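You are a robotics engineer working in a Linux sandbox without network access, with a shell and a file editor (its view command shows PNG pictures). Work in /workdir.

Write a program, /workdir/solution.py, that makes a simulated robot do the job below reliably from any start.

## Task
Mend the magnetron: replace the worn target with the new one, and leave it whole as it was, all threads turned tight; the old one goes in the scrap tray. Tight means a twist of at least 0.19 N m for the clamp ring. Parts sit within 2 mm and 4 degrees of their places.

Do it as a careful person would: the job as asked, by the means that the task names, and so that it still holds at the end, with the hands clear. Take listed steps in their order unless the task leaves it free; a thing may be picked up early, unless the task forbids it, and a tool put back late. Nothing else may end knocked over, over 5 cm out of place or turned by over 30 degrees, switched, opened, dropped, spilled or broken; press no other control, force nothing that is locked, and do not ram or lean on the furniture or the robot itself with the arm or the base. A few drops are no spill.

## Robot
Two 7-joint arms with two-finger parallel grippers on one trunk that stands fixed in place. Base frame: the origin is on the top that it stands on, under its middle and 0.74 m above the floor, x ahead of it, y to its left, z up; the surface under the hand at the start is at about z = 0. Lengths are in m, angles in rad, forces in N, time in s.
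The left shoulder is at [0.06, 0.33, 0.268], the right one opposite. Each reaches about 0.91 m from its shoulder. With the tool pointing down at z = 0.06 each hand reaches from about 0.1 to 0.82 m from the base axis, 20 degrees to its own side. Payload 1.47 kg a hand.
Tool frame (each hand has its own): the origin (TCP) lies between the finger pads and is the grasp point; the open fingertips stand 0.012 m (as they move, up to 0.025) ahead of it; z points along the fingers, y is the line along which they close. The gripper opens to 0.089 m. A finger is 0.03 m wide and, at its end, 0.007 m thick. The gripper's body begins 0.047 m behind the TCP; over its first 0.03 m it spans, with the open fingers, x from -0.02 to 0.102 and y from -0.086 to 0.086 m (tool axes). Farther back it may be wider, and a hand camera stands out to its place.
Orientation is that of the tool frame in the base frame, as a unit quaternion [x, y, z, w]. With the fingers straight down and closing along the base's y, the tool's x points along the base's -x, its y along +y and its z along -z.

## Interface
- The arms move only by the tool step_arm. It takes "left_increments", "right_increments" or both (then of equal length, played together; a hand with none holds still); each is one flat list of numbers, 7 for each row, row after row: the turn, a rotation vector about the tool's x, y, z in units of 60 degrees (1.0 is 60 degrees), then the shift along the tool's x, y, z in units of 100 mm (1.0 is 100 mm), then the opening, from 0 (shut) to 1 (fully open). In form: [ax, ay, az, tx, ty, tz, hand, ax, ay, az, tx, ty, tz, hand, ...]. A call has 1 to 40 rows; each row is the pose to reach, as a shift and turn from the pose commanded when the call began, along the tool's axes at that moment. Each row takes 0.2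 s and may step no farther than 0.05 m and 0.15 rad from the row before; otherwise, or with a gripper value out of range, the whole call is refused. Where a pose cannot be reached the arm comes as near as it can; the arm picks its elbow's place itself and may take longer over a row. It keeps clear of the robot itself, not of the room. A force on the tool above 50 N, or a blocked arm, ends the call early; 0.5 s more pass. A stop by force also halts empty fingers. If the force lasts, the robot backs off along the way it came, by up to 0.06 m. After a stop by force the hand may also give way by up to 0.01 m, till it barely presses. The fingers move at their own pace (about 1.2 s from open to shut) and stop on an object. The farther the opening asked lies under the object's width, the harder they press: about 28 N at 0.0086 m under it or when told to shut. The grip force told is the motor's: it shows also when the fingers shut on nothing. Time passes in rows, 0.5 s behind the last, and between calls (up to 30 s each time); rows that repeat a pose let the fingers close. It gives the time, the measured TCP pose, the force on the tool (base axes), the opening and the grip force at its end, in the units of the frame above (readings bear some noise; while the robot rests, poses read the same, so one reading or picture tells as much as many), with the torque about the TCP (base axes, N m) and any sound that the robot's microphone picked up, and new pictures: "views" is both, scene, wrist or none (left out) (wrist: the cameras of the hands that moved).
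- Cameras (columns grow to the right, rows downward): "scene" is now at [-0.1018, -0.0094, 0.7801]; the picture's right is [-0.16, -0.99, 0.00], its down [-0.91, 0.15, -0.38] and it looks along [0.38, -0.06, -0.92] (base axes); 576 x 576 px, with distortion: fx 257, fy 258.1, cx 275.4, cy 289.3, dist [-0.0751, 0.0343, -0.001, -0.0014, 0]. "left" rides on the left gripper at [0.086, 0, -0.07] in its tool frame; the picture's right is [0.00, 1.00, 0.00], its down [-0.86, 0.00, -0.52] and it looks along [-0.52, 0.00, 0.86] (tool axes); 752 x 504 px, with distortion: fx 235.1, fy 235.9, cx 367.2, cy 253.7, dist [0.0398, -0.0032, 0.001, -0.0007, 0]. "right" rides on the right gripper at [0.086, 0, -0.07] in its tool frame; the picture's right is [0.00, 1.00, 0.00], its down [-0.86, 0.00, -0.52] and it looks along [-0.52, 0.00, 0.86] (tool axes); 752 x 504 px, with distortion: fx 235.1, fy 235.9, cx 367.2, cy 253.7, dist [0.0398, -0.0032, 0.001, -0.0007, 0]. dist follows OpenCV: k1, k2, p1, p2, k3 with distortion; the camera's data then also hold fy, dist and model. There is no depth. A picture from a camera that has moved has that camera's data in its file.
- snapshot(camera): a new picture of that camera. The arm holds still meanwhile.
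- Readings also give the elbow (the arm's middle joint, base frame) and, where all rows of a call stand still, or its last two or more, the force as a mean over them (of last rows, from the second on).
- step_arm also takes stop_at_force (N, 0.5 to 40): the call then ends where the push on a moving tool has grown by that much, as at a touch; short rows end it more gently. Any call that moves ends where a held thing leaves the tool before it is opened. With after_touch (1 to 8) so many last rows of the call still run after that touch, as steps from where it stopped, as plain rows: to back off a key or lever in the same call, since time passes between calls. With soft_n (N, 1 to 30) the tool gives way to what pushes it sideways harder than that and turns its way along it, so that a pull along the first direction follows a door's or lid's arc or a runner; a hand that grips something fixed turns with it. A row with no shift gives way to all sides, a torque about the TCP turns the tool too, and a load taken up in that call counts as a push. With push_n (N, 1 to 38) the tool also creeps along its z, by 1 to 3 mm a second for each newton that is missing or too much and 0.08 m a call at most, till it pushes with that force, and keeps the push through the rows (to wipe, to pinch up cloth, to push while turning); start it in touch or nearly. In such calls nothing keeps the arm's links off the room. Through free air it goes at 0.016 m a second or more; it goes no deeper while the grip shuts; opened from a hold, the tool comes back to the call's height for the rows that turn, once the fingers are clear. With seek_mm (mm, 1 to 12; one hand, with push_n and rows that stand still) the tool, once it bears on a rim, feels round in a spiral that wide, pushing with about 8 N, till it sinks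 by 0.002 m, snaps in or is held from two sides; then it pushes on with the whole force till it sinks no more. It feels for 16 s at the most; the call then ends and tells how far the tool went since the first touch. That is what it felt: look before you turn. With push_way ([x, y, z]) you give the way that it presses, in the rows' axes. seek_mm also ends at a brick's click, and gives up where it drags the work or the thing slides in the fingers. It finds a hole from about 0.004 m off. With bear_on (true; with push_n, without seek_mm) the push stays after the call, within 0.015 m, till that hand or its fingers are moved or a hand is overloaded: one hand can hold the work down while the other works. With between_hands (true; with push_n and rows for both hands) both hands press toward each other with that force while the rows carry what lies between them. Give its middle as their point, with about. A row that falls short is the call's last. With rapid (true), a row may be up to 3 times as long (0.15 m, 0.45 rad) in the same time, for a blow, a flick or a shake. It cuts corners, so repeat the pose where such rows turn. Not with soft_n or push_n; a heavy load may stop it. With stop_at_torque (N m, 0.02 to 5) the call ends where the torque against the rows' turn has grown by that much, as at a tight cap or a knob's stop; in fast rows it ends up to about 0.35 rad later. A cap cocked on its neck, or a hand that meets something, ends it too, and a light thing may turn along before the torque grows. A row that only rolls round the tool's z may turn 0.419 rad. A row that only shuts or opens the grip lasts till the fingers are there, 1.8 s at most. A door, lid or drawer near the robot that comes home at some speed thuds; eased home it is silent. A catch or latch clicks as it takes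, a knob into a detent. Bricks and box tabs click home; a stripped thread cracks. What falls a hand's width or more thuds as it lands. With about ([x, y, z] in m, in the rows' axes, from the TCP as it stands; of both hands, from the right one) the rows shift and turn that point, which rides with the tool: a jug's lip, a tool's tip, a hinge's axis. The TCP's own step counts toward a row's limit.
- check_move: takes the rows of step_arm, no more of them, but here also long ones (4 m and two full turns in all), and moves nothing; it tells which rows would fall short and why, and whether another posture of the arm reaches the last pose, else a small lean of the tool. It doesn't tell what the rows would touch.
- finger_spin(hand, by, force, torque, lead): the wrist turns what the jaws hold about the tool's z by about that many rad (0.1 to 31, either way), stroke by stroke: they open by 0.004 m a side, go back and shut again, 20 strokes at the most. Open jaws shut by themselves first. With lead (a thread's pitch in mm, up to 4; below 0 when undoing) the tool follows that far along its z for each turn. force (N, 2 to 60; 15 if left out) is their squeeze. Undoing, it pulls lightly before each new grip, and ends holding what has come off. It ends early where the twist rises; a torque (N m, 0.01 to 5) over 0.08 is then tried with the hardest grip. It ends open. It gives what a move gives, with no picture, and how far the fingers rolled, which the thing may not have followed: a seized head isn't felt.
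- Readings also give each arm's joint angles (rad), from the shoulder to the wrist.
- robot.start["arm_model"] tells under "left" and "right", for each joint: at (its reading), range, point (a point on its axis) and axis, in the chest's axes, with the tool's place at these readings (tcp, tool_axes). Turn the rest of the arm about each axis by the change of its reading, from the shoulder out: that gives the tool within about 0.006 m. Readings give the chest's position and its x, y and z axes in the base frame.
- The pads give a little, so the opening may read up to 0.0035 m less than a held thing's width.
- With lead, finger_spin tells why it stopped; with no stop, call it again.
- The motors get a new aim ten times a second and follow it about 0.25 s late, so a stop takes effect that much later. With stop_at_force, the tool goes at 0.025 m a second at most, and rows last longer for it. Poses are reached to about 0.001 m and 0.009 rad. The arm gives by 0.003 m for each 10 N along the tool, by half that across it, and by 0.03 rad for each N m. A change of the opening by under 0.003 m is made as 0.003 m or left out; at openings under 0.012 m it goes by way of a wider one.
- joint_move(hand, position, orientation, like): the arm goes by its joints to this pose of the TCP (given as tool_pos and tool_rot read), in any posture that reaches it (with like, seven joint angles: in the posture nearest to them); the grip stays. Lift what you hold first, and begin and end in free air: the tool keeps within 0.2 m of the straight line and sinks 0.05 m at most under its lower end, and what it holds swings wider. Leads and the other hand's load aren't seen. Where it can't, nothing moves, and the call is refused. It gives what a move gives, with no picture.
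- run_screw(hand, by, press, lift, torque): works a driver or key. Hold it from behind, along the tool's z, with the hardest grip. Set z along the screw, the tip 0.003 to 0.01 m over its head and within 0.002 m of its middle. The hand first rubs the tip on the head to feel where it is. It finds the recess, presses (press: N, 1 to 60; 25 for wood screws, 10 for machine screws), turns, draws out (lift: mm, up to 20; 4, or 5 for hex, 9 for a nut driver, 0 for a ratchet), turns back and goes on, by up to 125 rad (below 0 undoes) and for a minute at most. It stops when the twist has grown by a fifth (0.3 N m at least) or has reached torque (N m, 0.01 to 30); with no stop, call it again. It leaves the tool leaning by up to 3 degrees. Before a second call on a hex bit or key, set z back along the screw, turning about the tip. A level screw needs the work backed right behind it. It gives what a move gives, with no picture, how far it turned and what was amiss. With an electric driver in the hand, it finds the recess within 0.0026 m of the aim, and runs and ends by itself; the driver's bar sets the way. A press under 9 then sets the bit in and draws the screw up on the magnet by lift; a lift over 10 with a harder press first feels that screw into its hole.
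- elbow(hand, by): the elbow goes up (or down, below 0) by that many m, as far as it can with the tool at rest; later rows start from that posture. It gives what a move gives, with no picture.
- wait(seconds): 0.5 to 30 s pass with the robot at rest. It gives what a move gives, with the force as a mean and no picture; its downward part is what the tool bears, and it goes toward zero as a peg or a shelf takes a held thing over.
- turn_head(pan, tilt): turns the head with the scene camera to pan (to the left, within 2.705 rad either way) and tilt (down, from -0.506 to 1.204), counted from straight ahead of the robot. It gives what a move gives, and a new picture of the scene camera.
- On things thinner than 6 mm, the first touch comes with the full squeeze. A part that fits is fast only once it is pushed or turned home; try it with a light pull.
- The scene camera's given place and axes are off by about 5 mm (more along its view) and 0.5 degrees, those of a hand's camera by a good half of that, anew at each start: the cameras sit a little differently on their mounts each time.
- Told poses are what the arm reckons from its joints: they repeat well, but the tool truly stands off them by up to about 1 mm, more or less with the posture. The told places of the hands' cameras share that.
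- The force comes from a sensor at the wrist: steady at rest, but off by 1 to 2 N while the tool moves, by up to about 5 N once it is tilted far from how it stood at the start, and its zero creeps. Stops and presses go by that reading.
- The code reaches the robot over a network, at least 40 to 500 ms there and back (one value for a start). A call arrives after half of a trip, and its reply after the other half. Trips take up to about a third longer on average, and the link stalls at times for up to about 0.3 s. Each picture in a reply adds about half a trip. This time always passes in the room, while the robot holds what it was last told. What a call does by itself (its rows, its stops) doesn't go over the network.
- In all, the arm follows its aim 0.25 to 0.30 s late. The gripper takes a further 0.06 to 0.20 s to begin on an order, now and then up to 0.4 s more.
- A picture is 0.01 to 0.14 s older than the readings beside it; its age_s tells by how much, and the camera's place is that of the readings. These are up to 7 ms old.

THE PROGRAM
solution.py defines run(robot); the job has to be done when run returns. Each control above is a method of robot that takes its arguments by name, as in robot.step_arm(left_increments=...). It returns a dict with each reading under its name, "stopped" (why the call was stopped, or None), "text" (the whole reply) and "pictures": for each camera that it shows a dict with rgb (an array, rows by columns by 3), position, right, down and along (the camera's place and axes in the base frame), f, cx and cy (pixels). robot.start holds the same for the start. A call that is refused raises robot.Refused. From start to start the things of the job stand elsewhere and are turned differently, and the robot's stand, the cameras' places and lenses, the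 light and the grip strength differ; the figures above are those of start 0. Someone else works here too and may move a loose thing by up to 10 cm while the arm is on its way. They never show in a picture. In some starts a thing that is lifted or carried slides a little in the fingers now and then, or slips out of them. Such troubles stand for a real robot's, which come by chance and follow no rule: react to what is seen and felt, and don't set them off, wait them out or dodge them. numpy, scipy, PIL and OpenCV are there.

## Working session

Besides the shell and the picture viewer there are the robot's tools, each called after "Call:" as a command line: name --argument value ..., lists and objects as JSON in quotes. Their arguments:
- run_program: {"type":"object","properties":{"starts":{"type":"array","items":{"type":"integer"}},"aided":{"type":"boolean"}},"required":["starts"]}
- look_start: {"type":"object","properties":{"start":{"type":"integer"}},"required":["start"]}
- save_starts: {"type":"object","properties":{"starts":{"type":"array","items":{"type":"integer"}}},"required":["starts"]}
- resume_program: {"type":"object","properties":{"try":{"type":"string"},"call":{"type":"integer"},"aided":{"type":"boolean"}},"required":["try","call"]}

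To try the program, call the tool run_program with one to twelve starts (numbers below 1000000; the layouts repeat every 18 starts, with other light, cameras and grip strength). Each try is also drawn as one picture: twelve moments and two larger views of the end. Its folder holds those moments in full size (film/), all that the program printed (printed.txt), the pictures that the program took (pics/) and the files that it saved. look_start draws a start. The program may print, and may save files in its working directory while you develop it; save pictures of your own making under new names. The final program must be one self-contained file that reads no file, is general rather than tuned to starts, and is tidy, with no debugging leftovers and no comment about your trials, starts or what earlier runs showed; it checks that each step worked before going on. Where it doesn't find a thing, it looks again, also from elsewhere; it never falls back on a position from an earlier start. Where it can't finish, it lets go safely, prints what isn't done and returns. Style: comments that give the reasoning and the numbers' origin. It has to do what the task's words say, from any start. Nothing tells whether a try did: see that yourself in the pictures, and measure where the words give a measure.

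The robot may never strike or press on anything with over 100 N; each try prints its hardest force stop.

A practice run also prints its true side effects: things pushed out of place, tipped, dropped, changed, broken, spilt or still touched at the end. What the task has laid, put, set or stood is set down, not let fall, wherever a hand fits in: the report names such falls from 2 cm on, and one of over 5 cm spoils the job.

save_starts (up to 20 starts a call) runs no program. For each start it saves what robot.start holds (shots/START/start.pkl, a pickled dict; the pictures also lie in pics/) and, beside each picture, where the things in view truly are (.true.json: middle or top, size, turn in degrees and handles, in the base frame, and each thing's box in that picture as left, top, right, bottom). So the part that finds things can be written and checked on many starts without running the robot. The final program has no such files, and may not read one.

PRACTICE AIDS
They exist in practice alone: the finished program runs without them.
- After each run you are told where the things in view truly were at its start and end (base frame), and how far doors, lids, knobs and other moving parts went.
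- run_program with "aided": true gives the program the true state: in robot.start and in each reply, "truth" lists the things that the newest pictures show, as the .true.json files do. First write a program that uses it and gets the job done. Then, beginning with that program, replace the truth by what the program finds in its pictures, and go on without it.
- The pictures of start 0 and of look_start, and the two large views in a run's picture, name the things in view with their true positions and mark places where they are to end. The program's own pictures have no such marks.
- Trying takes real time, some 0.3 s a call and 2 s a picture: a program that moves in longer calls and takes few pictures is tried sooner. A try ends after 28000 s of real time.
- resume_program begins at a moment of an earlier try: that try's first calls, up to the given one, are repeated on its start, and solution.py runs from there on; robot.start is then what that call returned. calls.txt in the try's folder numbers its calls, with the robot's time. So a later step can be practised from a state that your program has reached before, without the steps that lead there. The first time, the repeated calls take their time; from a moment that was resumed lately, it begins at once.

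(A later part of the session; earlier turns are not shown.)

```bash
cd /workdir && ls dev runs | tail -80 && wc -l dev/p*.py
```

```text
034_start2003
034_start2006
034_start2008
034_start2010
034_start2011
034_start2012
034_start2014
034_start2016
034_start2018
034_start2028
035_start2000
035_start2011
035_start2016
035_start3001
035_start3002
035_start3003
035_start3004
035_start3005
035_start3006
036_start3007
036_start3008
036_start3009
036_start3010
036_start3011
036_start3012
036_start3013
036_start3014
036_start3015
036_start3016
036_start3017
036_start3018
037_start3017
037_start4001
037_start4002
037_start4003
037_start4004
037_start4005
037_start4006
037_start4007
037_start4008
037_start4009
037_start4010
037_start4011
038_start2008
038_start3016
038_start4004
038_start4008
038_start5006
038_start5012
038_start5014
038_start5016
038_start5024
038_start5030
038_start5032
038_start5034
039_start6001
039_start6002
039_start6003
039_start6004
039_start6005
039_start6006
039_start6007
039_start6008
039_start6009
039_start6010
039_start6011
039_start6012
040_start6006
041_start6006
041_start7002
041_start7003
041_start7004
041_start7005
041_start7007
041_start7010
041_start7012
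041_start7014
041_start7015
041_start7018
041_start7019
  139 dev/p0_head.py
   81 dev/p1_view.py
  186 dev/p2_find.py
  408 dev/p3_arm.py
  838 dev/p4_job.py
 1652 total
```

```bash
cd /workdir && cat dev/p0_head.py dev/p1_view.py
```

```text
"""Replaces the worn sputter target of a magnetron.

The leaflet on the bench gives the build: a target lies in the cathode's pocket, a clamp ring is
screwed over it, and a ground shield is pushed on till it clicks. So the shield is pulled off, the
ring unscrewed, the targets swapped, and all is put back in reverse.

The arm farther from the magnetron does the fine work, as it has room to turn its wrist there. The
other arm stays turned away and comes out only for places that the first can't reach. The next step
is always chosen from the state of the parts, so one that slips or is moved is searched for, set
upright on the bench and used again.

Lengths are in m, angles in rad, forces in N, all in the base frame.
"""
from collections import Counter, namedtuple
from contextlib import suppress
from dataclasses import dataclass, field, replace
from functools import lru_cache
from itertools import islice

import cv2
import numpy as np
from scipy.optimize import least_squares
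from scipy.spatial.transform import Rotation

UP = np.array([0.0, 0.0, 1.0])
COPPER, BRASS = (7, 39), (31, 62)   # hues in degrees; the tray's red lies at 0
Frame = namedtuple("Frame", "place axes")


class Trouble(Exception):
    """A step didn't work."""


class Short(Trouble):
    """The arm came as near to a pose as it could."""


class Lost(Trouble):
    """The part is not in the fingers, or not where it was thought to be."""

    def __init__(self, part, how):
        super().__init__("the %s %s" % (part.name, how))
        self.part = part


@dataclass(eq=False)
class Part:
    """One of the four round parts."""
    name: str
    radius: float
    hole: float       # radius of the opening in its top; 0 for a disc
    bore: float       # radius of the opening in its underside
    height: float
    tips: float       # how far above its underside the fingertips end when they grip it
    seat: float       # height of its centre on the magnetron
    hues: tuple       # of its top
    sure: float       # score that the part beats in a close view, and other things don't
    grey: bool = False          # all but its top is bare steel
    mounted: bool = True        # it is on the magnetron's axis
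    home: bool = False          # it is as the job has to leave it
    lost: bool = False          # it has to be searched for
    astray: bool = False        # it may lie any way, and has to be set upright on the bench
    remote: bool = False        # it has to be brought to where the arms have more room
    place: np.ndarray = None    # its centre
    axis: np.ndarray = None     # the way its top faces
    misses: list = field(default_factory=list)   # places from which it has gone missing

    def stature(self, axis):
        """Height of its centre over the ground that it rests on with that axis."""
        return self.radius * np.hypot(*axis[:2]) + self.height / 2 * abs(axis[2])

    def floor(self):
        """Height of its lowest point."""
        return self.place[2] - self.stature(self.axis)

    def top(self):
        """Height of its highest point."""
        return self.place[2] + self.stature(self.axis)


def make_parts():
    """Sizes and colours as measured on the parts; radii are taken inside of the bevels, where edges show.

    The pocket is 2 mm deep, so the fingertips stay 3 mm above a target's underside.
    """
    return (Part("shield", 0.029, 0.019, 0.0268, 0.050, 0.020, 0.110, COPPER, 0.5, grey=True, home=True),
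            Part("clamp ring", 0.0239, 0.0175, 0.0218, 0.018, 0.003, 0.121, BRASS, 0.3, home=True),
            Part("worn target", 0.0187, 0.0, 0.0, 0.010, 0.003, 0.123, COPPER, 0.47),
            Part("new target", 0.0187, 0.0, 0.0, 0.010, 0.003, 0.123, COPPER, 0.47, mounted=False))


def unit(vectors):
    return vectors / np.linalg.norm(vectors, axis=-1, keepdims=True)


def turn(vector):
    return cv2.Rodrigues(np.asarray(vector, float))[0]


def heading(angle):
    return np.array([np.cos(angle), np.sin(angle), 0.0])


def bearing(vector):
    return np.arctan2(vector[1], vector[0])


def apart(a, b):
    """Distance as seen from above."""
    return np.linalg.norm(np.asarray(a)[..., :2] - np.asarray(b)[..., :2], axis=-1)


def level(point, z):
    return np.array([point[0], point[1], z])


def squared(axis):
    """The nearest axis of a part that stands on an end or lies on its side."""
    return unit(level(axis, 0.0)) if abs(axis[2]) < 0.7 else np.sign(axis[2]) * UP


def circle(count):
    angles = np.linspace(0, 2 * np.pi, count, endpoint=False)
    return np.c_[np.cos(angles), np.sin(angles), np.zeros(count)]


def spokes(axis, count):
    """Directions all round an axis. They start from a skew line, which no axis follows exactly."""
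    first = unit(np.cross([0.6, 0.64, 0.48], axis))
    return circle(count) @ [first, np.cross(axis, first), axis]


def square(half, step):
    """A level grid of offsets, as rows by columns by 3."""
    ticks = np.arange(-round(half / step), round(half / step) + 1) * step
    x, y = np.meshgrid(ticks, ticks, indexing="ij")
    return np.stack([x, y, 0 * x], -1)


# ---------------------------------------------------------------- seeing

def told_camera(picture):
    return Frame(np.array(picture["position"], float),
                 np.array([picture["right"], picture["down"], picture["along"]], float).T)


class View:
    """One picture with its camera: maps between pixels and the base frame."""

    def __init__(self, picture, camera=None, before=None):
        self.place, self.axes = camera or told_camera(picture)
        self.lens = np.array([[picture["f"], 0, picture["cx"]],
                              [0, picture.get("fy", picture["f"]), picture["cy"]], [0, 0, 1.0]])
        self.dist = np.array(picture.get("dist", np.zeros(5)), float)
        # Bench, wall and floor are all grey, so the median colour is the camera's cast.
        rgb = cv2.GaussianBlur(np.asarray(picture["rgb"], np.float32) / 255, (0, 0), 0.7)
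        lit = rgb[(rgb.min(2) > 0.2) & (rgb.max(2) < 0.95) & (rgb.min(2) > 0.7 * rgb.max(2))]
        if len(lit):
            rgb = rgb / np.median(lit / lit[:, 1:2], axis=0).astype(np.float32)
        self.lab = cv2.cvtColor(np.clip(rgb, 0, 1), cv2.COLOR_RGB2Lab)
        self.hue, self.colour, value = cv2.split(cv2.cvtColor(rgb, cv2.COLOR_RGB2HSV))
        # Edges as doubled angles, so that steps of either sign add up. Their length nears 1 where
        # they stand out of the picture's grain.
        dx, dy = (cv2.Sobel(self.lab, -1, *order, scale=1 / 8) for order in ((1, 0), (0, 1)))
        slopes = np.dstack([term.sum(2) for term in (dx * dx - dy * dy, 2 * dx * dy, dx * dx + dy * dy)])
        slopes = cv2.GaussianBlur(slopes, (0, 0), 1.0)
        self.edges = slopes[..., :2] / (slopes[..., 2:] + 2 + 3 * np.median(slopes[..., 2]))
        # Brightness is counted against the bench, the commonest grey in front of the robot.
        patch = square(0.2, 0.01) * [0.6, 2.0, 0] + [0.24, 0.0, 0.0]
        seen = self.sample(np.dstack([value, self.colour]), patch).reshape(-1, 2)
        greys = seen[(seen[:, 1] < 0.15) & (seen[:, 0] > 0.15), 0]
        self.light = value / (np.percentile(greys, 40) if len(greys) > 30 else np.median(value))
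        # Masks: copper and brass; bare steel; bare bench, shaded or lit; what differs from an
        # earlier view from the same place, or else from bare bench.
        self.tints = {hues: self.tint(hues) for hues in (COPPER, BRASS)}
        self.steel = np.float32(self.colour < 0.3)
        self.bench = np.float32((self.colour < 0.2) & (self.light > 0.45) & (self.light < 1.35))
        self.changed = np.float32(np.abs(self.light - before.light) > 0.2) if before else 1 - self.bench

    def pixels(self, points):
        """Pixels of base-frame points; what lies behind the lens falls far off the picture."""
        local = (np.asarray(points) - self.place) @ self.axes
        depth = np.maximum(local[..., 2], 1e-3)
        x, y = np.clip(local[..., 0] / depth, -2, 2), np.clip(local[..., 1] / depth, -2, 2)
        k1, k2, p1, p2, k3 = self.dist
        r2 = x * x + y * y
        gain = 1 + r2 * (k1 + r2 * (k2 + r2 * k3))
        u = x * gain + 2 * p1 * x * y + p2 * (r2 + 2 * x * x)
        v = y * gain + p1 * (r2 + 2 * y * y) + 2 * p2 * x * y
        uv = np.stack([u, v], -1) * self.lens.diagonal()[:2] + self.lens[:2, 2]
        return np.where(local[..., 2:] > 1e-3, uv, -1e4)

    def along(self, point, z):
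        """Where the line of sight through a point meets the level z."""
        ray = point - self.place
        return self.place + ray * (z - self.place[2]) / min(ray[2], -1e-3)

    def sample(self, image, points):
        """Values of an image of this view at base-frame points; NaN outside of it."""
        uv = self.pixels(points)
        flat = uv.reshape(-1, 2).astype(np.float32)
        grid = np.resize(flat, (-(-len(flat) // 1024), 1024, 2))
        values = cv2.remap(image, grid, None, cv2.INTER_LINEAR, borderValue=(np.nan,) * 4)
        return values.reshape((-1,) + image.shape[2:])[:len(flat)].reshape(uv.shape[:-1] + image.shape[2:])

    def share(self, mask, points):
        """How much of each set of points a mask covers."""
        return np.nan_to_num(self.sample(mask, points)).mean(-1)

    def tint(self, hues):
        """Mask of the pixels in a metal's colour. Mirroring a lamp, it pales and reddens."""
        lowest = hues[0] - np.interp(self.light, [1.4, 1.8], [0, 30])
        return np.float32(((self.hue - lowest) % 360 <= hues[1] - lowest)
                          & (self.colour > np.interp(self.light, [0.7, 1.5], [0.22, 0.05])))

    def grain(self, points):
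        """The width of a pixel at those points."""
        return np.linalg.norm(points - self.place, axis=-1) / self.lens[0, 0]
```

```bash
cd /workdir && cat dev/p2_find.py
```

```text
def best_box(view, image, middle, reach, z, angles, kernel):
    """Slides and turns a kernel (cells of 4 mm) over the picture, flattened onto the level z."""
    best = (-np.inf, None, None)
    for angle in angles:
        cells = level(middle, z) + square(reach, 0.004) @ turn(angle * UP).T
        flat = np.nan_to_num(view.sample(image, cells))
        score = cv2.filter2D(flat, -1, kernel, borderType=cv2.BORDER_CONSTANT)
        at = np.unravel_index(np.argmax(score), score.shape)
        if score[at] > best[0]:
            best = (float(score[at]), level(cells[at], 0.0), angle)
    return best


def see_tray(view, near, reach):
    """Score, middle and heading of the red 100 x 130 mm tray. What hides it counts as neither."""
    red = ((view.hue > 335) | (view.hue < 9)) & (view.colour > 0.45)
    return best_box(view, np.float32(red) - view.bench, near, reach + 0.08, 0.016,
                    np.radians(np.arange(-90, 90, 10)), np.full((25, 33), 1 / (25 * 33), np.float32))


def see_leaflet(view):
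    """Score, middle and heading of the leaflet's foot: 420 mm of white with bench before it.

    Bench beside its ends tells it from the foot of the wall.
    """
    kernel = np.zeros((13, 125), np.float32)
    kernel[7:10, 10:-10] = 1 / (3 * 105)
    kernel[:5, 10:-10] = -1 / (5 * 105)
    kernel[5:9, :7] = kernel[5:9, -7:] = -0.5 / (4 * 14)
    white = np.float32((view.light > 1.35) & (view.colour < 0.3))
    return best_box(view, white - view.bench, [0.3, 0.0], 0.64, 0.0,
                    np.radians(np.arange(-44, 45, 2)), kernel / 2.5)


Fit = namedtuple("Fit", "score place axis")   # a score of 1 is a perfect fit


def stances(part, count, propped=False):
    """The ways in which a part's axis can point: on an end, on its side, or propped up in between."""
    tilts = [(0.35, 6), (0.75, 12), (1.15, 16)] if propped else []
    ends = [UP] + [UP * np.cos(tilt) + way * np.sin(tilt) for tilt, ways in tilts for way in circle(ways)]
    if not part.hole:
        return ends + list(circle(count)[:count // 2])
    return ends + [-axis for axis in ends] + list(circle(count))


def outline(part, axis, eye, count, whole=True):
    """The part's visible edges, or just those of its near end, as points and tangents.

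    The eye and the points count from its centre.
    """
    ways, facing = spokes(axis, count), axis @ eye
    front = axis * np.sign(facing) * part.height / 2
    mouth, throat = (part.hole, part.bore) if facing > 0 else (part.bore, part.hole)
    side = ways @ eye > part.radius
    face = np.full(count, abs(facing) > part.height / 2 + 0.08 * np.linalg.norm(eye))
    rims = [(front + part.radius * ways, side | face), (front + mouth * ways, face & (mouth > 0))]
    if whole:
        # The far end shows along the outside, and its opening through the near one.
        far = -front + throat * ways
        crossing = far + (eye - far) * part.height / (abs(facing) + part.height / 2)
        through = np.linalg.norm(crossing - front, axis=1) < mouth - 0.002
        rims += [(-front + part.radius * ways, side), (far, through & face)]
    points = [rim[seen] for rim, seen in rims]
    tangents = [np.cross(axis, ways[seen]) for _, seen in rims]
    flat = eye - axis * facing
    lines = int(count * part.height * np.linalg.norm(flat) / (2 * np.pi * part.radius * np.linalg.norm(eye)))
    if whole and lines and side.any():
        # The two straight edges lie where the line of sight grazes the side.
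        k = part.radius / np.linalg.norm(flat)
        for sign in (-1, 1):
            way = k * unit(flat) + sign * np.sqrt(1 - k * k) * np.cross(axis, unit(flat))
            points.append(np.outer((2 * np.arange(lines) + 1) / lines - 1, front) + part.radius * way)
            tangents.append(np.tile(axis, (lines, 1)))
    return np.vstack(points), np.vstack(tangents)


def colour_share(view, part, axis, places):
    """How much of the part's visible end and side has the right colour, at each of some near places.

    The end counts double, as the side is often in shade.
    """
    eye, ways = unit(view.place - places.mean(0)), spokes(axis, 16)
    top = axis @ eye > 0
    mouth = (part.hole if top else part.bore) or 0.3 * part.radius
    end = axis * np.sign(axis @ eye) * part.height / 2 + ways * (mouth + part.radius) / 2
    body = view.steel if part.grey else view.tints[part.hues]
    right = [view.sample(view.tints[part.hues] if top else body, places[:, None] + end),
             view.sample(body, places[:, None] + ways * part.radius)]
    areas = np.r_[np.full(16, (part.radius ** 2 - mouth ** 2) * abs(axis @ eye)),
                  np.maximum(ways @ eye, 0) * part.height * part.radius]
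    return np.nan_to_num(np.hstack(right)) @ areas / areas.sum()


def match(view, part, near, reach, axes, floors):
    """Slides the part over the picture, resting on each floor with each axis. Best matches first.

    The score is how well its outline lies along edges, times its share of the right colour.
    """
    def best_place(axis, floor):
        middle = view.along(near, floor + part.stature(axis))
        places = middle + square(reach, max(1.5 * view.grain(middle), reach / 12)).reshape(-1, 3)
        points, tangents = outline(part, axis, view.place - middle, 32)
        u, v = unit(view.pixels(middle + points + 1e-4 * tangents) - view.pixels(middle + points) + 1e-9).T
        edges = np.nan_to_num(view.sample(view.edges, places[:, None] + points))
        scores = (edges * np.c_[v * v - u * u, -2 * u * v]).sum(2).mean(1)
        scores *= colour_share(view, part, axis, places)
        return Fit(float(scores.max()), places[np.argmax(scores)], axis)

    # No part lies level with the camera.
    floors = np.unique(np.minimum(floors, view.place[2] - 0.025 - part.radius))
    found = [max((best_place(axis, floor) for floor in floors), key=lambda fit: fit.score) for axis in axes]
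    return sorted(found, key=lambda fit: -fit.score)


def candidates(view, part, tiles, axes):
    """The best match on each 40 mm tile that shows a sign of the part: its colour, or else a change."""
    def weighed(fit):
        # The robot is grey, too, but unlike the shield it doesn't have bench all round it.
        around = fit.place + 0.048 * spokes(unit(view.place - fit.place), 32)
        alone = view.share(view.bench, around) if part.grey and fit.place[2] < 0.05 else 1.0
        covered = view.share(signs, fit.place + square(part.radius, 0.002).reshape(-1, 3))
        return fit._replace(score=fit.score * alone * min(4 * covered, 1))

    signs = np.maximum(view.tints[part.hues], view.changed * part.grey)
    middles = tiles + UP * part.height / 2
    shown = view.share(signs, middles[:, None] + square(0.036, 0.003).reshape(-1, 3)) > 0.04
    return [weighed(match(view, part, middle, 0.02, axes, [middle[2] - part.height / 2])[0])
            for middle in middles[shown]]


def right_end(view, part, place, axis):
    """How well the end in view agrees: a ring's top is one flat face, its underside a thin rim."""
    facing = axis @ unit(view.place - place)
    if not part.hole or abs(facing) < 0.5:
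        return 1.0
    end, ways = place + np.sign(facing) * axis * part.height / 2, spokes(axis, 32)
    across = [view.sample(view.lab, end + ways * radius)
              for radius in np.linspace(part.hole + 0.0022, part.bore + 0.0008, 4)]
    # Across the face the colour changes by about 5 Lab units, across the rim by 30.
    flat = np.linalg.norm(np.ptp(np.nan_to_num(across), axis=0), axis=1) < 14
    return np.mean(flat == (facing > 0))


def refine(view, part, start, whole=True):
    """Fits the part to the edges within ever fewer pixels of its outline. Its size gives the distance."""
    _, place, axis = start
    for window in (4.0, 3.0, 2.5, 2.0, 1.5):
        points, tangents = outline(part, axis, view.place - place, 72, whole)
        across = unit(np.cross(tangents, view.place - place - points))
        grain = view.grain(place + points)[:, None]
        offsets = np.arange(-window, window + 0.01, 0.25)
        probes = place + points[:, None] + (across * grain)[:, None] * offsets[:, None]
        profile = view.sample(view.lab, probes)
        edge = np.linalg.norm(np.nan_to_num(profile[:, 4:] - profile[:, :-4]), axis=-1)
        before, peak, after = edge[:, :-2], edge[:, 1:-1], edge[:, 2:]
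        shifts = offsets[3:-3] + 0.125 * (before - after) / np.minimum(before - 2 * peak + after, -1e-6)
        crest = (peak > 1.5) & (peak >= before) & (peak >= after)
        worth = crest * np.sqrt(peak) / (1 + (shifts / window) ** 2)
        shifts, good = shifts[np.arange(len(points)), np.argmax(worth, axis=1)], crest.any(1)
        moves = np.c_[across, np.cross(points, across)] / grain

        def residuals(x):
            # Edges scatter by 0.4 pixels. Weak pulls to the start steady what they leave open.
            return np.r_[(moves @ x - shifts)[good] / 0.4, (place + x[:3] - start.place) / 0.02, x[3:] / 0.1]

        x = least_squares(residuals, np.zeros(6), loss="cauchy", x_scale=0.01).x
        place, axis = place + x[:3], turn(x[3:]) @ axis
    score = np.mean(good & (np.abs(moves @ x - shifts) < 0.8))
    return Fit(float(score * colour_share(view, part, axis, place[None])[0]), place, axis)


def identify(view, part, axes, floors):
    """The best fit within 20 mm of the part's place, out of those axes and floors.

    A propped disc can look like a flat one, so square stances and the expected one are favoured.
    """
    def belief(fit):
        tilt = np.linalg.norm(np.cross(fit.axis, squared(fit.axis)))
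        favour = (1 - 0.4 * tilt) * (1.1 if fit.axis @ part.axis > 0.9 else 1.0)
        return fit.score * right_end(view, part, fit.place, fit.axis) * favour

    rough = match(view, part, part.place, 0.02, axes, floors)[:6]
    return max((refine(view, part, fit) for fit in rough), key=belief)
```

```bash
cd /workdir && cat dev/p3_arm.py
```

```text
# ---------------------------------------------------------------- moving
# A pose is [x, y, z, yaw, lean]: the TCP, the side on which the hand camera stands, and how far
# the fingers are swung away from that side. Poses are blended number by number.

OPEN = 0.0887     # the widest opening
ROOMY = 0.018     # the fingers open by this much more than a part's width to go round it
TRAVEL = 0.19     # TCP height at which a held shield clears the cathode by 20 mm
HOVER = 0.06      # the hand looks at a spot from this far above its pose there
SLIDE = 0.008     # a part may slide down in the fingers by this much
CAMERA = np.array([0.086, 0.0, -0.07])            # its place in the tool frame
READY = [0.0, -0.5, 0.0, 1.9, 0.0, 1.74, 0.0]     # hand high before its shoulder, wrist mid-range
FOLDING = [-1.1, -0.3, 0.0, 1.9, 0.0, 1.54, 0.0]
FOLDED = [-2.18, 0.2, 0.0, 1.5, 0.0, 1.44, 0.0]   # turned out and back, clear of the other arm

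# How a part sits in the tool frame, its width between the pads, and the lean for setting it down.
Hold = namedtuple("Hold", "part place axis width lean")


def tool_axes(yaw, lean):
    return np.array([heading(yaw), heading(yaw - np.pi / 2), -UP]).T @ turn([0.0, -lean, 0.0])


def raised(pose, by):
    return pose + [0, 0, by, 0, 0]


def pose_for(place, yaw, lean, point):
    """The pose that brings a point of the tool frame to that place."""
    return np.r_[place - tool_axes(yaw, lean) @ point, yaw, lean]


def blend(poses, step):
    """Rows from the first pose through the others, within the limit of 0.15 rad a row."""
    rows = []
    for a, b in zip(poses, poses[1:]):
        count = max(np.linalg.norm((b - a)[:3]) / step, np.linalg.norm((b - a)[3:]) / 0.13, 1)
        rows += list(np.linspace(a, b, int(np.ceil(count)) + 1)[1:])
    return rows


def fingertips(opening):
    """How far the fingertips stand ahead of the TCP, as felt on the bench: they swing as they shut."""
    return np.interp(opening, [0, 0.02, 0.038, 0.049, 0.058, 0.07, OPEN],
                     [0.0252, 0.0258, 0.025, 0.0235, 0.0221, 0.0195, 0.013])


def hold_on(part, axis=UP, yaw=0.0, lean=0.0, after=0.0, shift=0.0):
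    """A good hold on a part with that axis, for a hand that leans differently after picking it up.

    The pads' middle, 12 mm up from their tips, lies on the part's axis, or a shift beside it. The
    ends of a lying part are open, so they are pinched 8 mm under its top instead.
    Leaning fingers dip a corner, 15 mm from their middle. Whenever the part stands on an end,
    that corner stays 1.5 mm above the ground.
    """
    axes = tool_axes(yaw, lean)
    by_ends = abs(axis @ axes[:, 1]) > 0.7
    width, drop = (part.height, part.radius - 0.008) if by_ends else (2 * part.radius, 0.0)
    place = (fingertips(width) - 0.012) * UP + axes.T @ (shift * heading(yaw) - drop * UP)
    if axis[2] or after != lean:
        standing = lean if axis[2] else after
        tips = max(part.tips, 0.0015 + 0.015 * abs(np.sin(standing)))
        place -= tool_axes(0.0, standing).T @ UP * (tips + 0.012 * np.cos(standing) - part.height / 2)
    return Hold(part, place, axes.T @ axis, width, after)


@lru_cache(16)
def hand_shape(opening):
    """Points on the underside of the hand, in the tool frame.

    Seen from below it is a T: the fingers' links stand out along y, the camera along x.
    """
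    tip = fingertips(opening)
    finger = [(0.0, tip), (0.007, tip), (0.015, 0.0), (0.03, -0.02), (0.042, -0.047)]
    points = [(x, side * (opening / 2 + out), z)
              for x in (-0.015, 0.0, 0.015) for side in (-1, 1) for out, z in finger]
    points += [(x, y, -0.047) for x in (-0.02, 0.02) for y in np.linspace(-0.05, 0.05, 5)]
    points += [(x, y, z) for x, z in ((0.045, -0.047), (0.075, -0.047), (0.102, -0.047), (0.115, -0.085))
               for y in (-0.025, 0.0, 0.025)]
    body = [circle(10) * [0.04, 0.055, 0] - 0.077 * UP]
    return np.vstack([points] + body + [0.055 * circle(10) - back * UP for back in (0.12, 0.17, 0.22, 0.27)])


def hand_points(pose, opening, hold=None):
    """Points of the hand at a pose, and of the rims of what it holds."""
    axes = tool_axes(*pose[3:])
    points = [hand_shape(opening) @ axes.T]
    if hold:
        rim = hold.place + hold.part.radius * spokes(hold.axis, 8)
        points += [(rim + end * hold.axis * hold.part.height) @ axes.T - SLIDE * UP for end in (-0.5, 0.5)]
    return pose[:3] + np.vstack(points)


class Arm:
    """One arm. Rows count from the commanded pose, which is not told, so it is kept as the aim."""

    def __init__(self, robot, side):
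        self.robot, self.side = robot, side
        self.model = robot.start["arm_model"][side]
        self.chest = Frame(np.array(robot.start["chest position"]), np.array(robot.start["chest axes"]).T)
        self.base = level(self.chest.place + self.chest.axes @ self.model["point"][0], 0.0)
        self.hold = None    # of the part in the fingers
        self.clicks = 0     # that were heard while this arm moved
        self.limits = []    # places at which it fell short
        self.pose = np.zeros(5)
        self.read(robot.start)
        self.take_aim()
        self.jaws = min(self.opening, OPEN)
        self.camera_axes = self.tool.axes.T @ told_camera(robot.start["pictures"][side]).axes
        self.bias = None    # how far off the camera sees things, in the tool frame

    def read(self, reply):
        self.tool = Frame(np.array(reply[self.side + "_tool_pos"]),
                          Rotation.from_quat(reply[self.side + "_tool_rot"]).as_matrix())
        self.force = np.array(reply[self.side + "_force"])
        self.twist = reply[self.side + "_torque"][2]
        self.opening = reply[self.side + "_opening"]
        self.joints = np.array(reply[self.side + "_joint angles"])
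        self.text, self.pictures = reply["text"], reply.get("pictures")
        self.clicks += "heard: snap" in self.text

    def take_aim(self):
        """Takes the measured pose for the commanded one."""
        axes, self.aim = self.tool.axes, self.tool
        yaw = np.unwrap([self.pose[3], np.arctan2(axes[0, 1], -axes[1, 1])])[1]
        self.pose = np.r_[self.tool.place, yaw, -np.arcsin(axes[2, 0])]

    def command(self, pose):
        self.pose, self.aim = pose, Frame(pose[:3], tool_axes(*pose[3:]))

    def increments(self, poses):
        """The poses as the robot's rows. Where a stop has rolled the tool aside, extra rows undo that."""
        poses = np.array([self.pose, *poses])
        turns = Rotation.from_matrix([self.aim.axes.T @ tool_axes(*pose[3:]) for pose in poses]).as_rotvec()
        # Past half a turn these vectors point the short way round, but the wrist has to go the long way.
        wrapped = turns @ self.aim.axes[2] * (poses[:, 3] - self.pose[3]) < -1
        turns[wrapped] -= 2 * np.pi * unit(turns[wrapped])
        shifts = (poses[:, :3] - self.aim.place) @ self.aim.axes
        rows = np.c_[turns / np.radians(60), shifts / 0.1]
        extra = int(np.ceil((np.linalg.norm(turns[0]) - 0.015) / 0.14))
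        rows = np.vstack([np.linspace(0.0, rows[0], extra + 1)[1:], rows[1:]])
        return {self.side + "_increments": np.c_[rows, np.full(len(rows), self.jaws / OPEN)].ravel().tolist()}

    def reaches(self, poses):
        try:
            text = self.robot.check_move(**self.increments(poses))["text"]
        except self.robot.Refused:
            return False
        log("      check", len(poses), np.round(poses[-1], 3), text[:150].replace("\n", " "))  #DBG
        return "every row is in reach" in text

    def yaws(self, place, first=0.0, step=15):
        """Yaws in steps of so many degrees within the wrist's 3 rad to either side, for work at a place."""
        yaws = first + np.radians(np.arange(-450, 451, step))
        return yaws[np.abs(yaws - bearing(place - self.base)) < 3.0]

    def spans(self, pose):
        """Whether a pose is worth a check for reach.

        The wrist, 0.22 m up the tool, gets 0.72 m from the base; 10 mm of that are kept for
        corrections. The folded elbow keeps it 0.178 m away with the tool at the bench, and 0.14 m
        at the magnetron's height.
        """
        wrist = pose[:3] - 0.22 * tool_axes(*pose[3:])[:, 2]
        return np.interp(wrist[2], [0.255, 0.355], [0.178, 0.14]) < apart(wrist, self.base) < 0.71

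    def strain(self, pose):
        """A small cost for a wrist far from mid-range, and a large one near its ends."""
        outward = bearing(pose[:3] - self.base)
        return 0.1 * abs(pose[3] - 0.6 * outward) + 3 * max(abs(pose[3] - outward) - 2.4, 0)

    def facing(self, place):
        """The READY posture, turned towards a place by the first joint, which counts inwards."""
        inward = -np.sign(self.base[1]) * bearing(place - self.base)
        return [float(np.clip(inward, FOLDING[0], 1.4)), *READY[1:]]

    def move(self, *poses, step=0.04, still=0, **options):
        """Goes through the poses and stays for some rows; tells whether it was stopped."""
        rows = blend([self.pose, *poses], step) + [poses[-1]] * still
        while rows:
            # A call takes 40 rows with the extra ones. Within half a turn, their vectors stay evenly spaced.
            count = sum(np.linalg.norm((row - self.pose)[3:]) < 3.0 for row in rows[:35])
            before, some, rows = self.pose, rows[:count], rows[count:]
            reply = self.robot.step_arm(**self.increments(some), **options)
            self.read(reply)
            stopped = reply["stopped"] or ""
            self.command(some[-1])
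            show(self, reply, options)  #DBG
            if "row's line" in stopped:
                line = np.array(blend([before, *some], 0.0002))
                self.command(line[np.argmin(np.linalg.norm(line[:, :3] - self.tool.place, axis=1))])
            elif stopped or "push_n" in options or "out of reach" in self.text:
                self.take_aim()
            # The pads give by up to 3.5 mm, so a narrower opening means that the part has gone.
            if self.hold and ("held thing" in stopped or self.opening < self.hold.width - 0.005):
                part = self.hold.part
                part.place, self.hold = self.load(), None
                raise Lost(part, "slipped out of the fingers")
            if "out of reach" in self.text:
                self.limits.append(self.tool.place)
                raise Short("the %s arm falls short" % self.side)
            if "held thing" in stopped:
                # Fingertips that have pressed on something count as having held it.
                return self.move(poses[-1], step=step, **options)
            if stopped:
                return True
        return False

    def travel(self, *poses, **options):
        """A move through free air, which also shows how well the aim is known.

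        The tool stops about 0.4 mm off at random, so small misses are believed only in part.
        """
        stopped = self.move(*poses, **options)
        miss = self.tool.place - poses[-1][:3]
        if stopped or np.linalg.norm(miss) > 0.01:
            self.take_aim()
            raise Trouble("the %s arm didn't get to its place" % self.side)
        tilt = Rotation.from_matrix(self.tool.axes @ self.aim.axes.T).as_rotvec()
        self.aim = Frame(self.aim.place + miss * (0.3 if np.linalg.norm(miss) < 0.0015 else 0.8),
                         turn(0.3 * tilt) @ self.aim.axes)
        return np.linalg.norm(miss)

    def settle(self, pose):
        """Travels to the pose, and again while it misses that by over a millimetre."""
        for _ in range(3):
            if self.travel(pose) < 0.001:
                break

    def touch(self, depth, push=2.0):
        """Sinks by that depth at the most, till it bears with that push; tells whether it does.

        A stop by force leaves the tool barely touching. The arm gives 1 mm for about 2.3 N, so
        steps of 0.7 mm build the push up gently.
        """
        free, lowest = self.force[2], raised(self.pose, -depth)
        for _ in range(4):
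            if self.pose[2] > lowest[2]:
                self.move(lowest, step=0.001, stop_at_force=3)
                for _ in range(6):
                    if self.force[2] - free > push:
                        return True
                    self.move(raised(self.pose, -0.0007), still=1)
        return False

    def ease(self):
        """Gives way to a sideways push, at the arm's 3 N a millimetre."""
        for _ in range(3):
            if np.hypot(*self.force[:2]) > 3:
                self.move(self.pose + np.r_[self.force[:2] / 3000, 0, 0, 0], still=1)
                self.take_aim()

    def spread(self, opening):
        self.jaws, self.hold = min(opening, OPEN), None
        self.move(self.pose, still=1)

    def grip(self, hold):
        self.jaws = 0.0
        self.move(self.pose, still=2)
        if abs(self.opening - hold.width) > 0.004:
            raise Lost(hold.part, "is not between the fingers")
        self.hold = hold

    def load(self):
        """Where the centre of the held part is."""
        return self.tool.place + self.tool.axes @ self.hold.place

    def look(self):
        """A picture from the hand, placed by the tool's reading, as that is what the arm steers by."""
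        self.move(self.pose, views="wrist")
        place = self.tool.place + self.tool.axes @ (CAMERA if self.bias is None else CAMERA - self.bias)
        _last.update(picture=self.pictures[self.side], tool=tuple(self.tool), camera_axes=self.camera_axes, side=self.side, bias=self.bias)  #DBG
        return View(self.pictures[self.side], Frame(place, self.tool.axes @ self.camera_axes))

    def swing(self, joints):
        """Goes by the joints to a posture; the arm model gives the tool's pose there."""
        turned, shift = np.eye(3), np.zeros(3)
        for angle, at, point, axis in zip(joints, *(self.model[key] for key in ("at", "point", "axis"))):
            pivot, step = turned @ point + shift, turn(turned @ axis * (angle - at))
            turned, shift = step @ turned, step @ (shift - pivot) + pivot
        place = self.chest.place + self.chest.axes @ (turned @ self.model["tcp"] + shift)
        axes = self.chest.axes @ turned @ np.transpose(self.model["tool_axes"])
        reply = self.robot.joint_move(hand=self.side, position=place.tolist(), like=joints,
                                      orientation=Rotation.from_matrix(axes).as_quat().tolist())
        self.read(reply)
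        self.pose = np.zeros(5)
        self.take_aim()
        show(self, reply, {"swing": reply[self.side + "_joint angles"]})  #DBG
        if np.linalg.norm(self.tool.place - place) > 0.02:
            raise Trouble("the %s arm didn't get to its posture" % self.side)
        self.aim = Frame(place, axes)

    def straighten(self):
        """Swings to the READY posture from near its pose.

        A wrist that has turned over can't come back in one go, as the tool has to swing wide for
        that. It does so in steps, out at the side where there is room.
        """
        try:
            self.swing(READY)
        except self.robot.Refused:
            aside = np.r_[max(self.joints[0] + FOLDING[0], -3.0), self.joints[1:]]
            for joints in np.linspace(aside, FOLDING, 6).tolist() + [READY]:
                self.swing(joints)


# ---------------------------------------------------------------- the bench

class Room:
    """What stands on the bench, as a height over each point."""

    def __init__(self, parts):
        self.parts = parts
        self.cathode = None   # its axis, at the height that the main arm's readings give the bench
        self.rest = None      # middle of the new target's rest
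        self.leaflet = None   # frame at the middle of its foot
        self.tray = None      # frame at the middle of its floor
        self.blocked = []     # spots where a part met something unforeseen

    def seat(self, part):
        return self.cathode + part.seat * UP

    def crowns(self, place):
        """Whether a part with that centre is on top of the magnetron."""
        return apart(place, self.cathode) < 0.03 and place[2] > 0.095

    def ground(self, place):
        """Height of the bench, or of the tray's floor."""
        return self.cathode[2] + self.tray.place[2] * self.in_tray(place)

    def in_tray(self, place, margin=0.0):
        """Whether a place lies that far inside of the tray's 94 x 124 mm floor."""
        local = np.abs((place - self.tray.place) @ self.tray.axes)
        return (local[..., 0] < 0.047 - margin) & (local[..., 1] < 0.062 - margin)

    def backdrop(self, points, margin):
        """Height of the leaflet, which rises 265 mm over 150 mm, and of the wall with its pipes."""
        local = (points - self.leaflet.place) @ self.leaflet.axes
        wedge = np.clip(1.75 * (local[..., 0] + margin), 0, 0.275) * (np.abs(local[..., 1]) < 0.21 + margin)
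        return np.where(points[..., 0] + margin > 0.56, 1.0, wedge)

    def tiles(self, z):
        """Points 40 mm apart on a level, over the bench as far as the arms reach."""
        tiles = square(0.88, 0.04).reshape(-1, 3)
        tiles = tiles[(tiles[:, 0] > -0.1) & (self.backdrop(tiles, -0.02) == 0)]
        return tiles + z * UP

    def top(self, points, margin, without=None):
        """Height of whatever stands within the margin of each point, with some room above it."""
        # The magnetron's column, flange, water fittings and foot; the rest's plate and post.
        posts = [(self.cathode, radius, height) for radius, height in
                 ((0.022, 0.124), (0.027, 0.095), (0.056, 0.062), (0.075, 0.04), (0.097, 0.014))]
        posts += [(self.rest, 0.055, 0.008), (self.rest, 0.013, 0.02)]
        posts += [(spot, 0.03, 0.058) for spot in self.blocked]
        posts += [(part.place, part.radius + part.height / 4 * np.hypot(*part.axis[:2]),
                   part.top() + 0.008) for part in self.parts if part.name != without]
        rim = self.in_tray(points, -margin - 0.003) & ~self.in_tray(points, margin)
        heights = [height * (apart(points, middle) < radius + margin) for middle, radius, height in posts]
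        return np.max(heights + [0.028 * rim, self.backdrop(points, margin)], axis=0)

    def sunk(self, hands, margin, without=None):
        """For each set of points, how far it must rise to keep that margin from everything."""
        hands = np.asarray(hands)
        return (self.top(hands, margin, without) - hands[..., 2]).max(-1)

    def hidden(self, place, pose, without):
        """The share of the hand camera's line of sight to a place that runs through other things."""
        line = np.linspace(place, pose[:3] + tool_axes(*pose[3:]) @ CAMERA, 12)
        return np.mean(self.top(line, 0.012, without) > line[:, 2])

    def way(self, start, goal, bow, opening, hold):
        """Waypoints on the lowest arch over what stands between, so that nothing can fall far.

        Its middle bows out to x = bow, which takes it round the mast and the arms' bases.
        """
        middle = np.maximum((start + goal) / 2, [bow, *[-np.inf] * 4])
        half = blend([start, middle], 0.01)
        poses = np.array([start, *half, *blend([middle, goal], 0.01)])
        hands = [hand_points(pose, opening, hold) for pose in poses]
        need = poses[:, 2] + np.maximum(self.sunk(hands, 0.012, hold and hold.part.name), 0)
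        corners = [0]
        while corners[-1] < len(poses) - 1:
            slopes = (need[corners[-1] + 1:] - need[corners[-1]]) / np.arange(1, len(poses) - corners[-1])
            corners.append(corners[-1] + 1 + np.flatnonzero(slopes > slopes.max() - 1e-6)[-1])
        poses[:, 2] = np.interp(np.arange(len(poses)), corners, need[corners])
        # The arm rounds corners, so a rise at the start gets a row to end in.
        rise = [poses[0]] * 2 if poses[0, 2] > start[2] else []
        return rise + list(poses[sorted({*corners[1:], len(half)})]) + [goal] * int(poses[-1, 2] > goal[2])

    def free_spots(self, part, arms, near):
        """Spots on the bare bench for a part, roomy ones near the given place first.

        They lie between the arms' bases, as the bench may end just beyond these. Each of the arms
        works upright at ease 0.26 to 0.62 m from its base, and can lean as well beyond 0.34 m.
        """
        spots = (square(0.3, 0.02) + [0.3, 0.0, 0.0]).reshape(-1, 3)
        spots = spots[(spots[:, 0] > 0.21) & (spots[:, 0] < 0.41)]
        radii = np.array([apart(spots, arm.base) for arm in arms])
        margins = part.radius + np.array([0.015, 0.03, 0.045, 0.06, 0.075])
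        space = np.sum([self.top(spots, margin, part.name) == 0 for margin in margins], axis=0)
        good = (space > 0) & (radii.min(0) > 0.26) & (radii.max(0) < 0.62)
        costs = apart(spots, near) - 0.08 * space + 2 * np.maximum(0.34 - radii.min(0), 0)
        chosen = []
        for spot in spots[good][np.argsort(costs[good])]:
            if len(chosen) < 4 and all(apart(spot, other) > 0.05 for other in chosen):
                chosen.append(spot)
        return chosen
```

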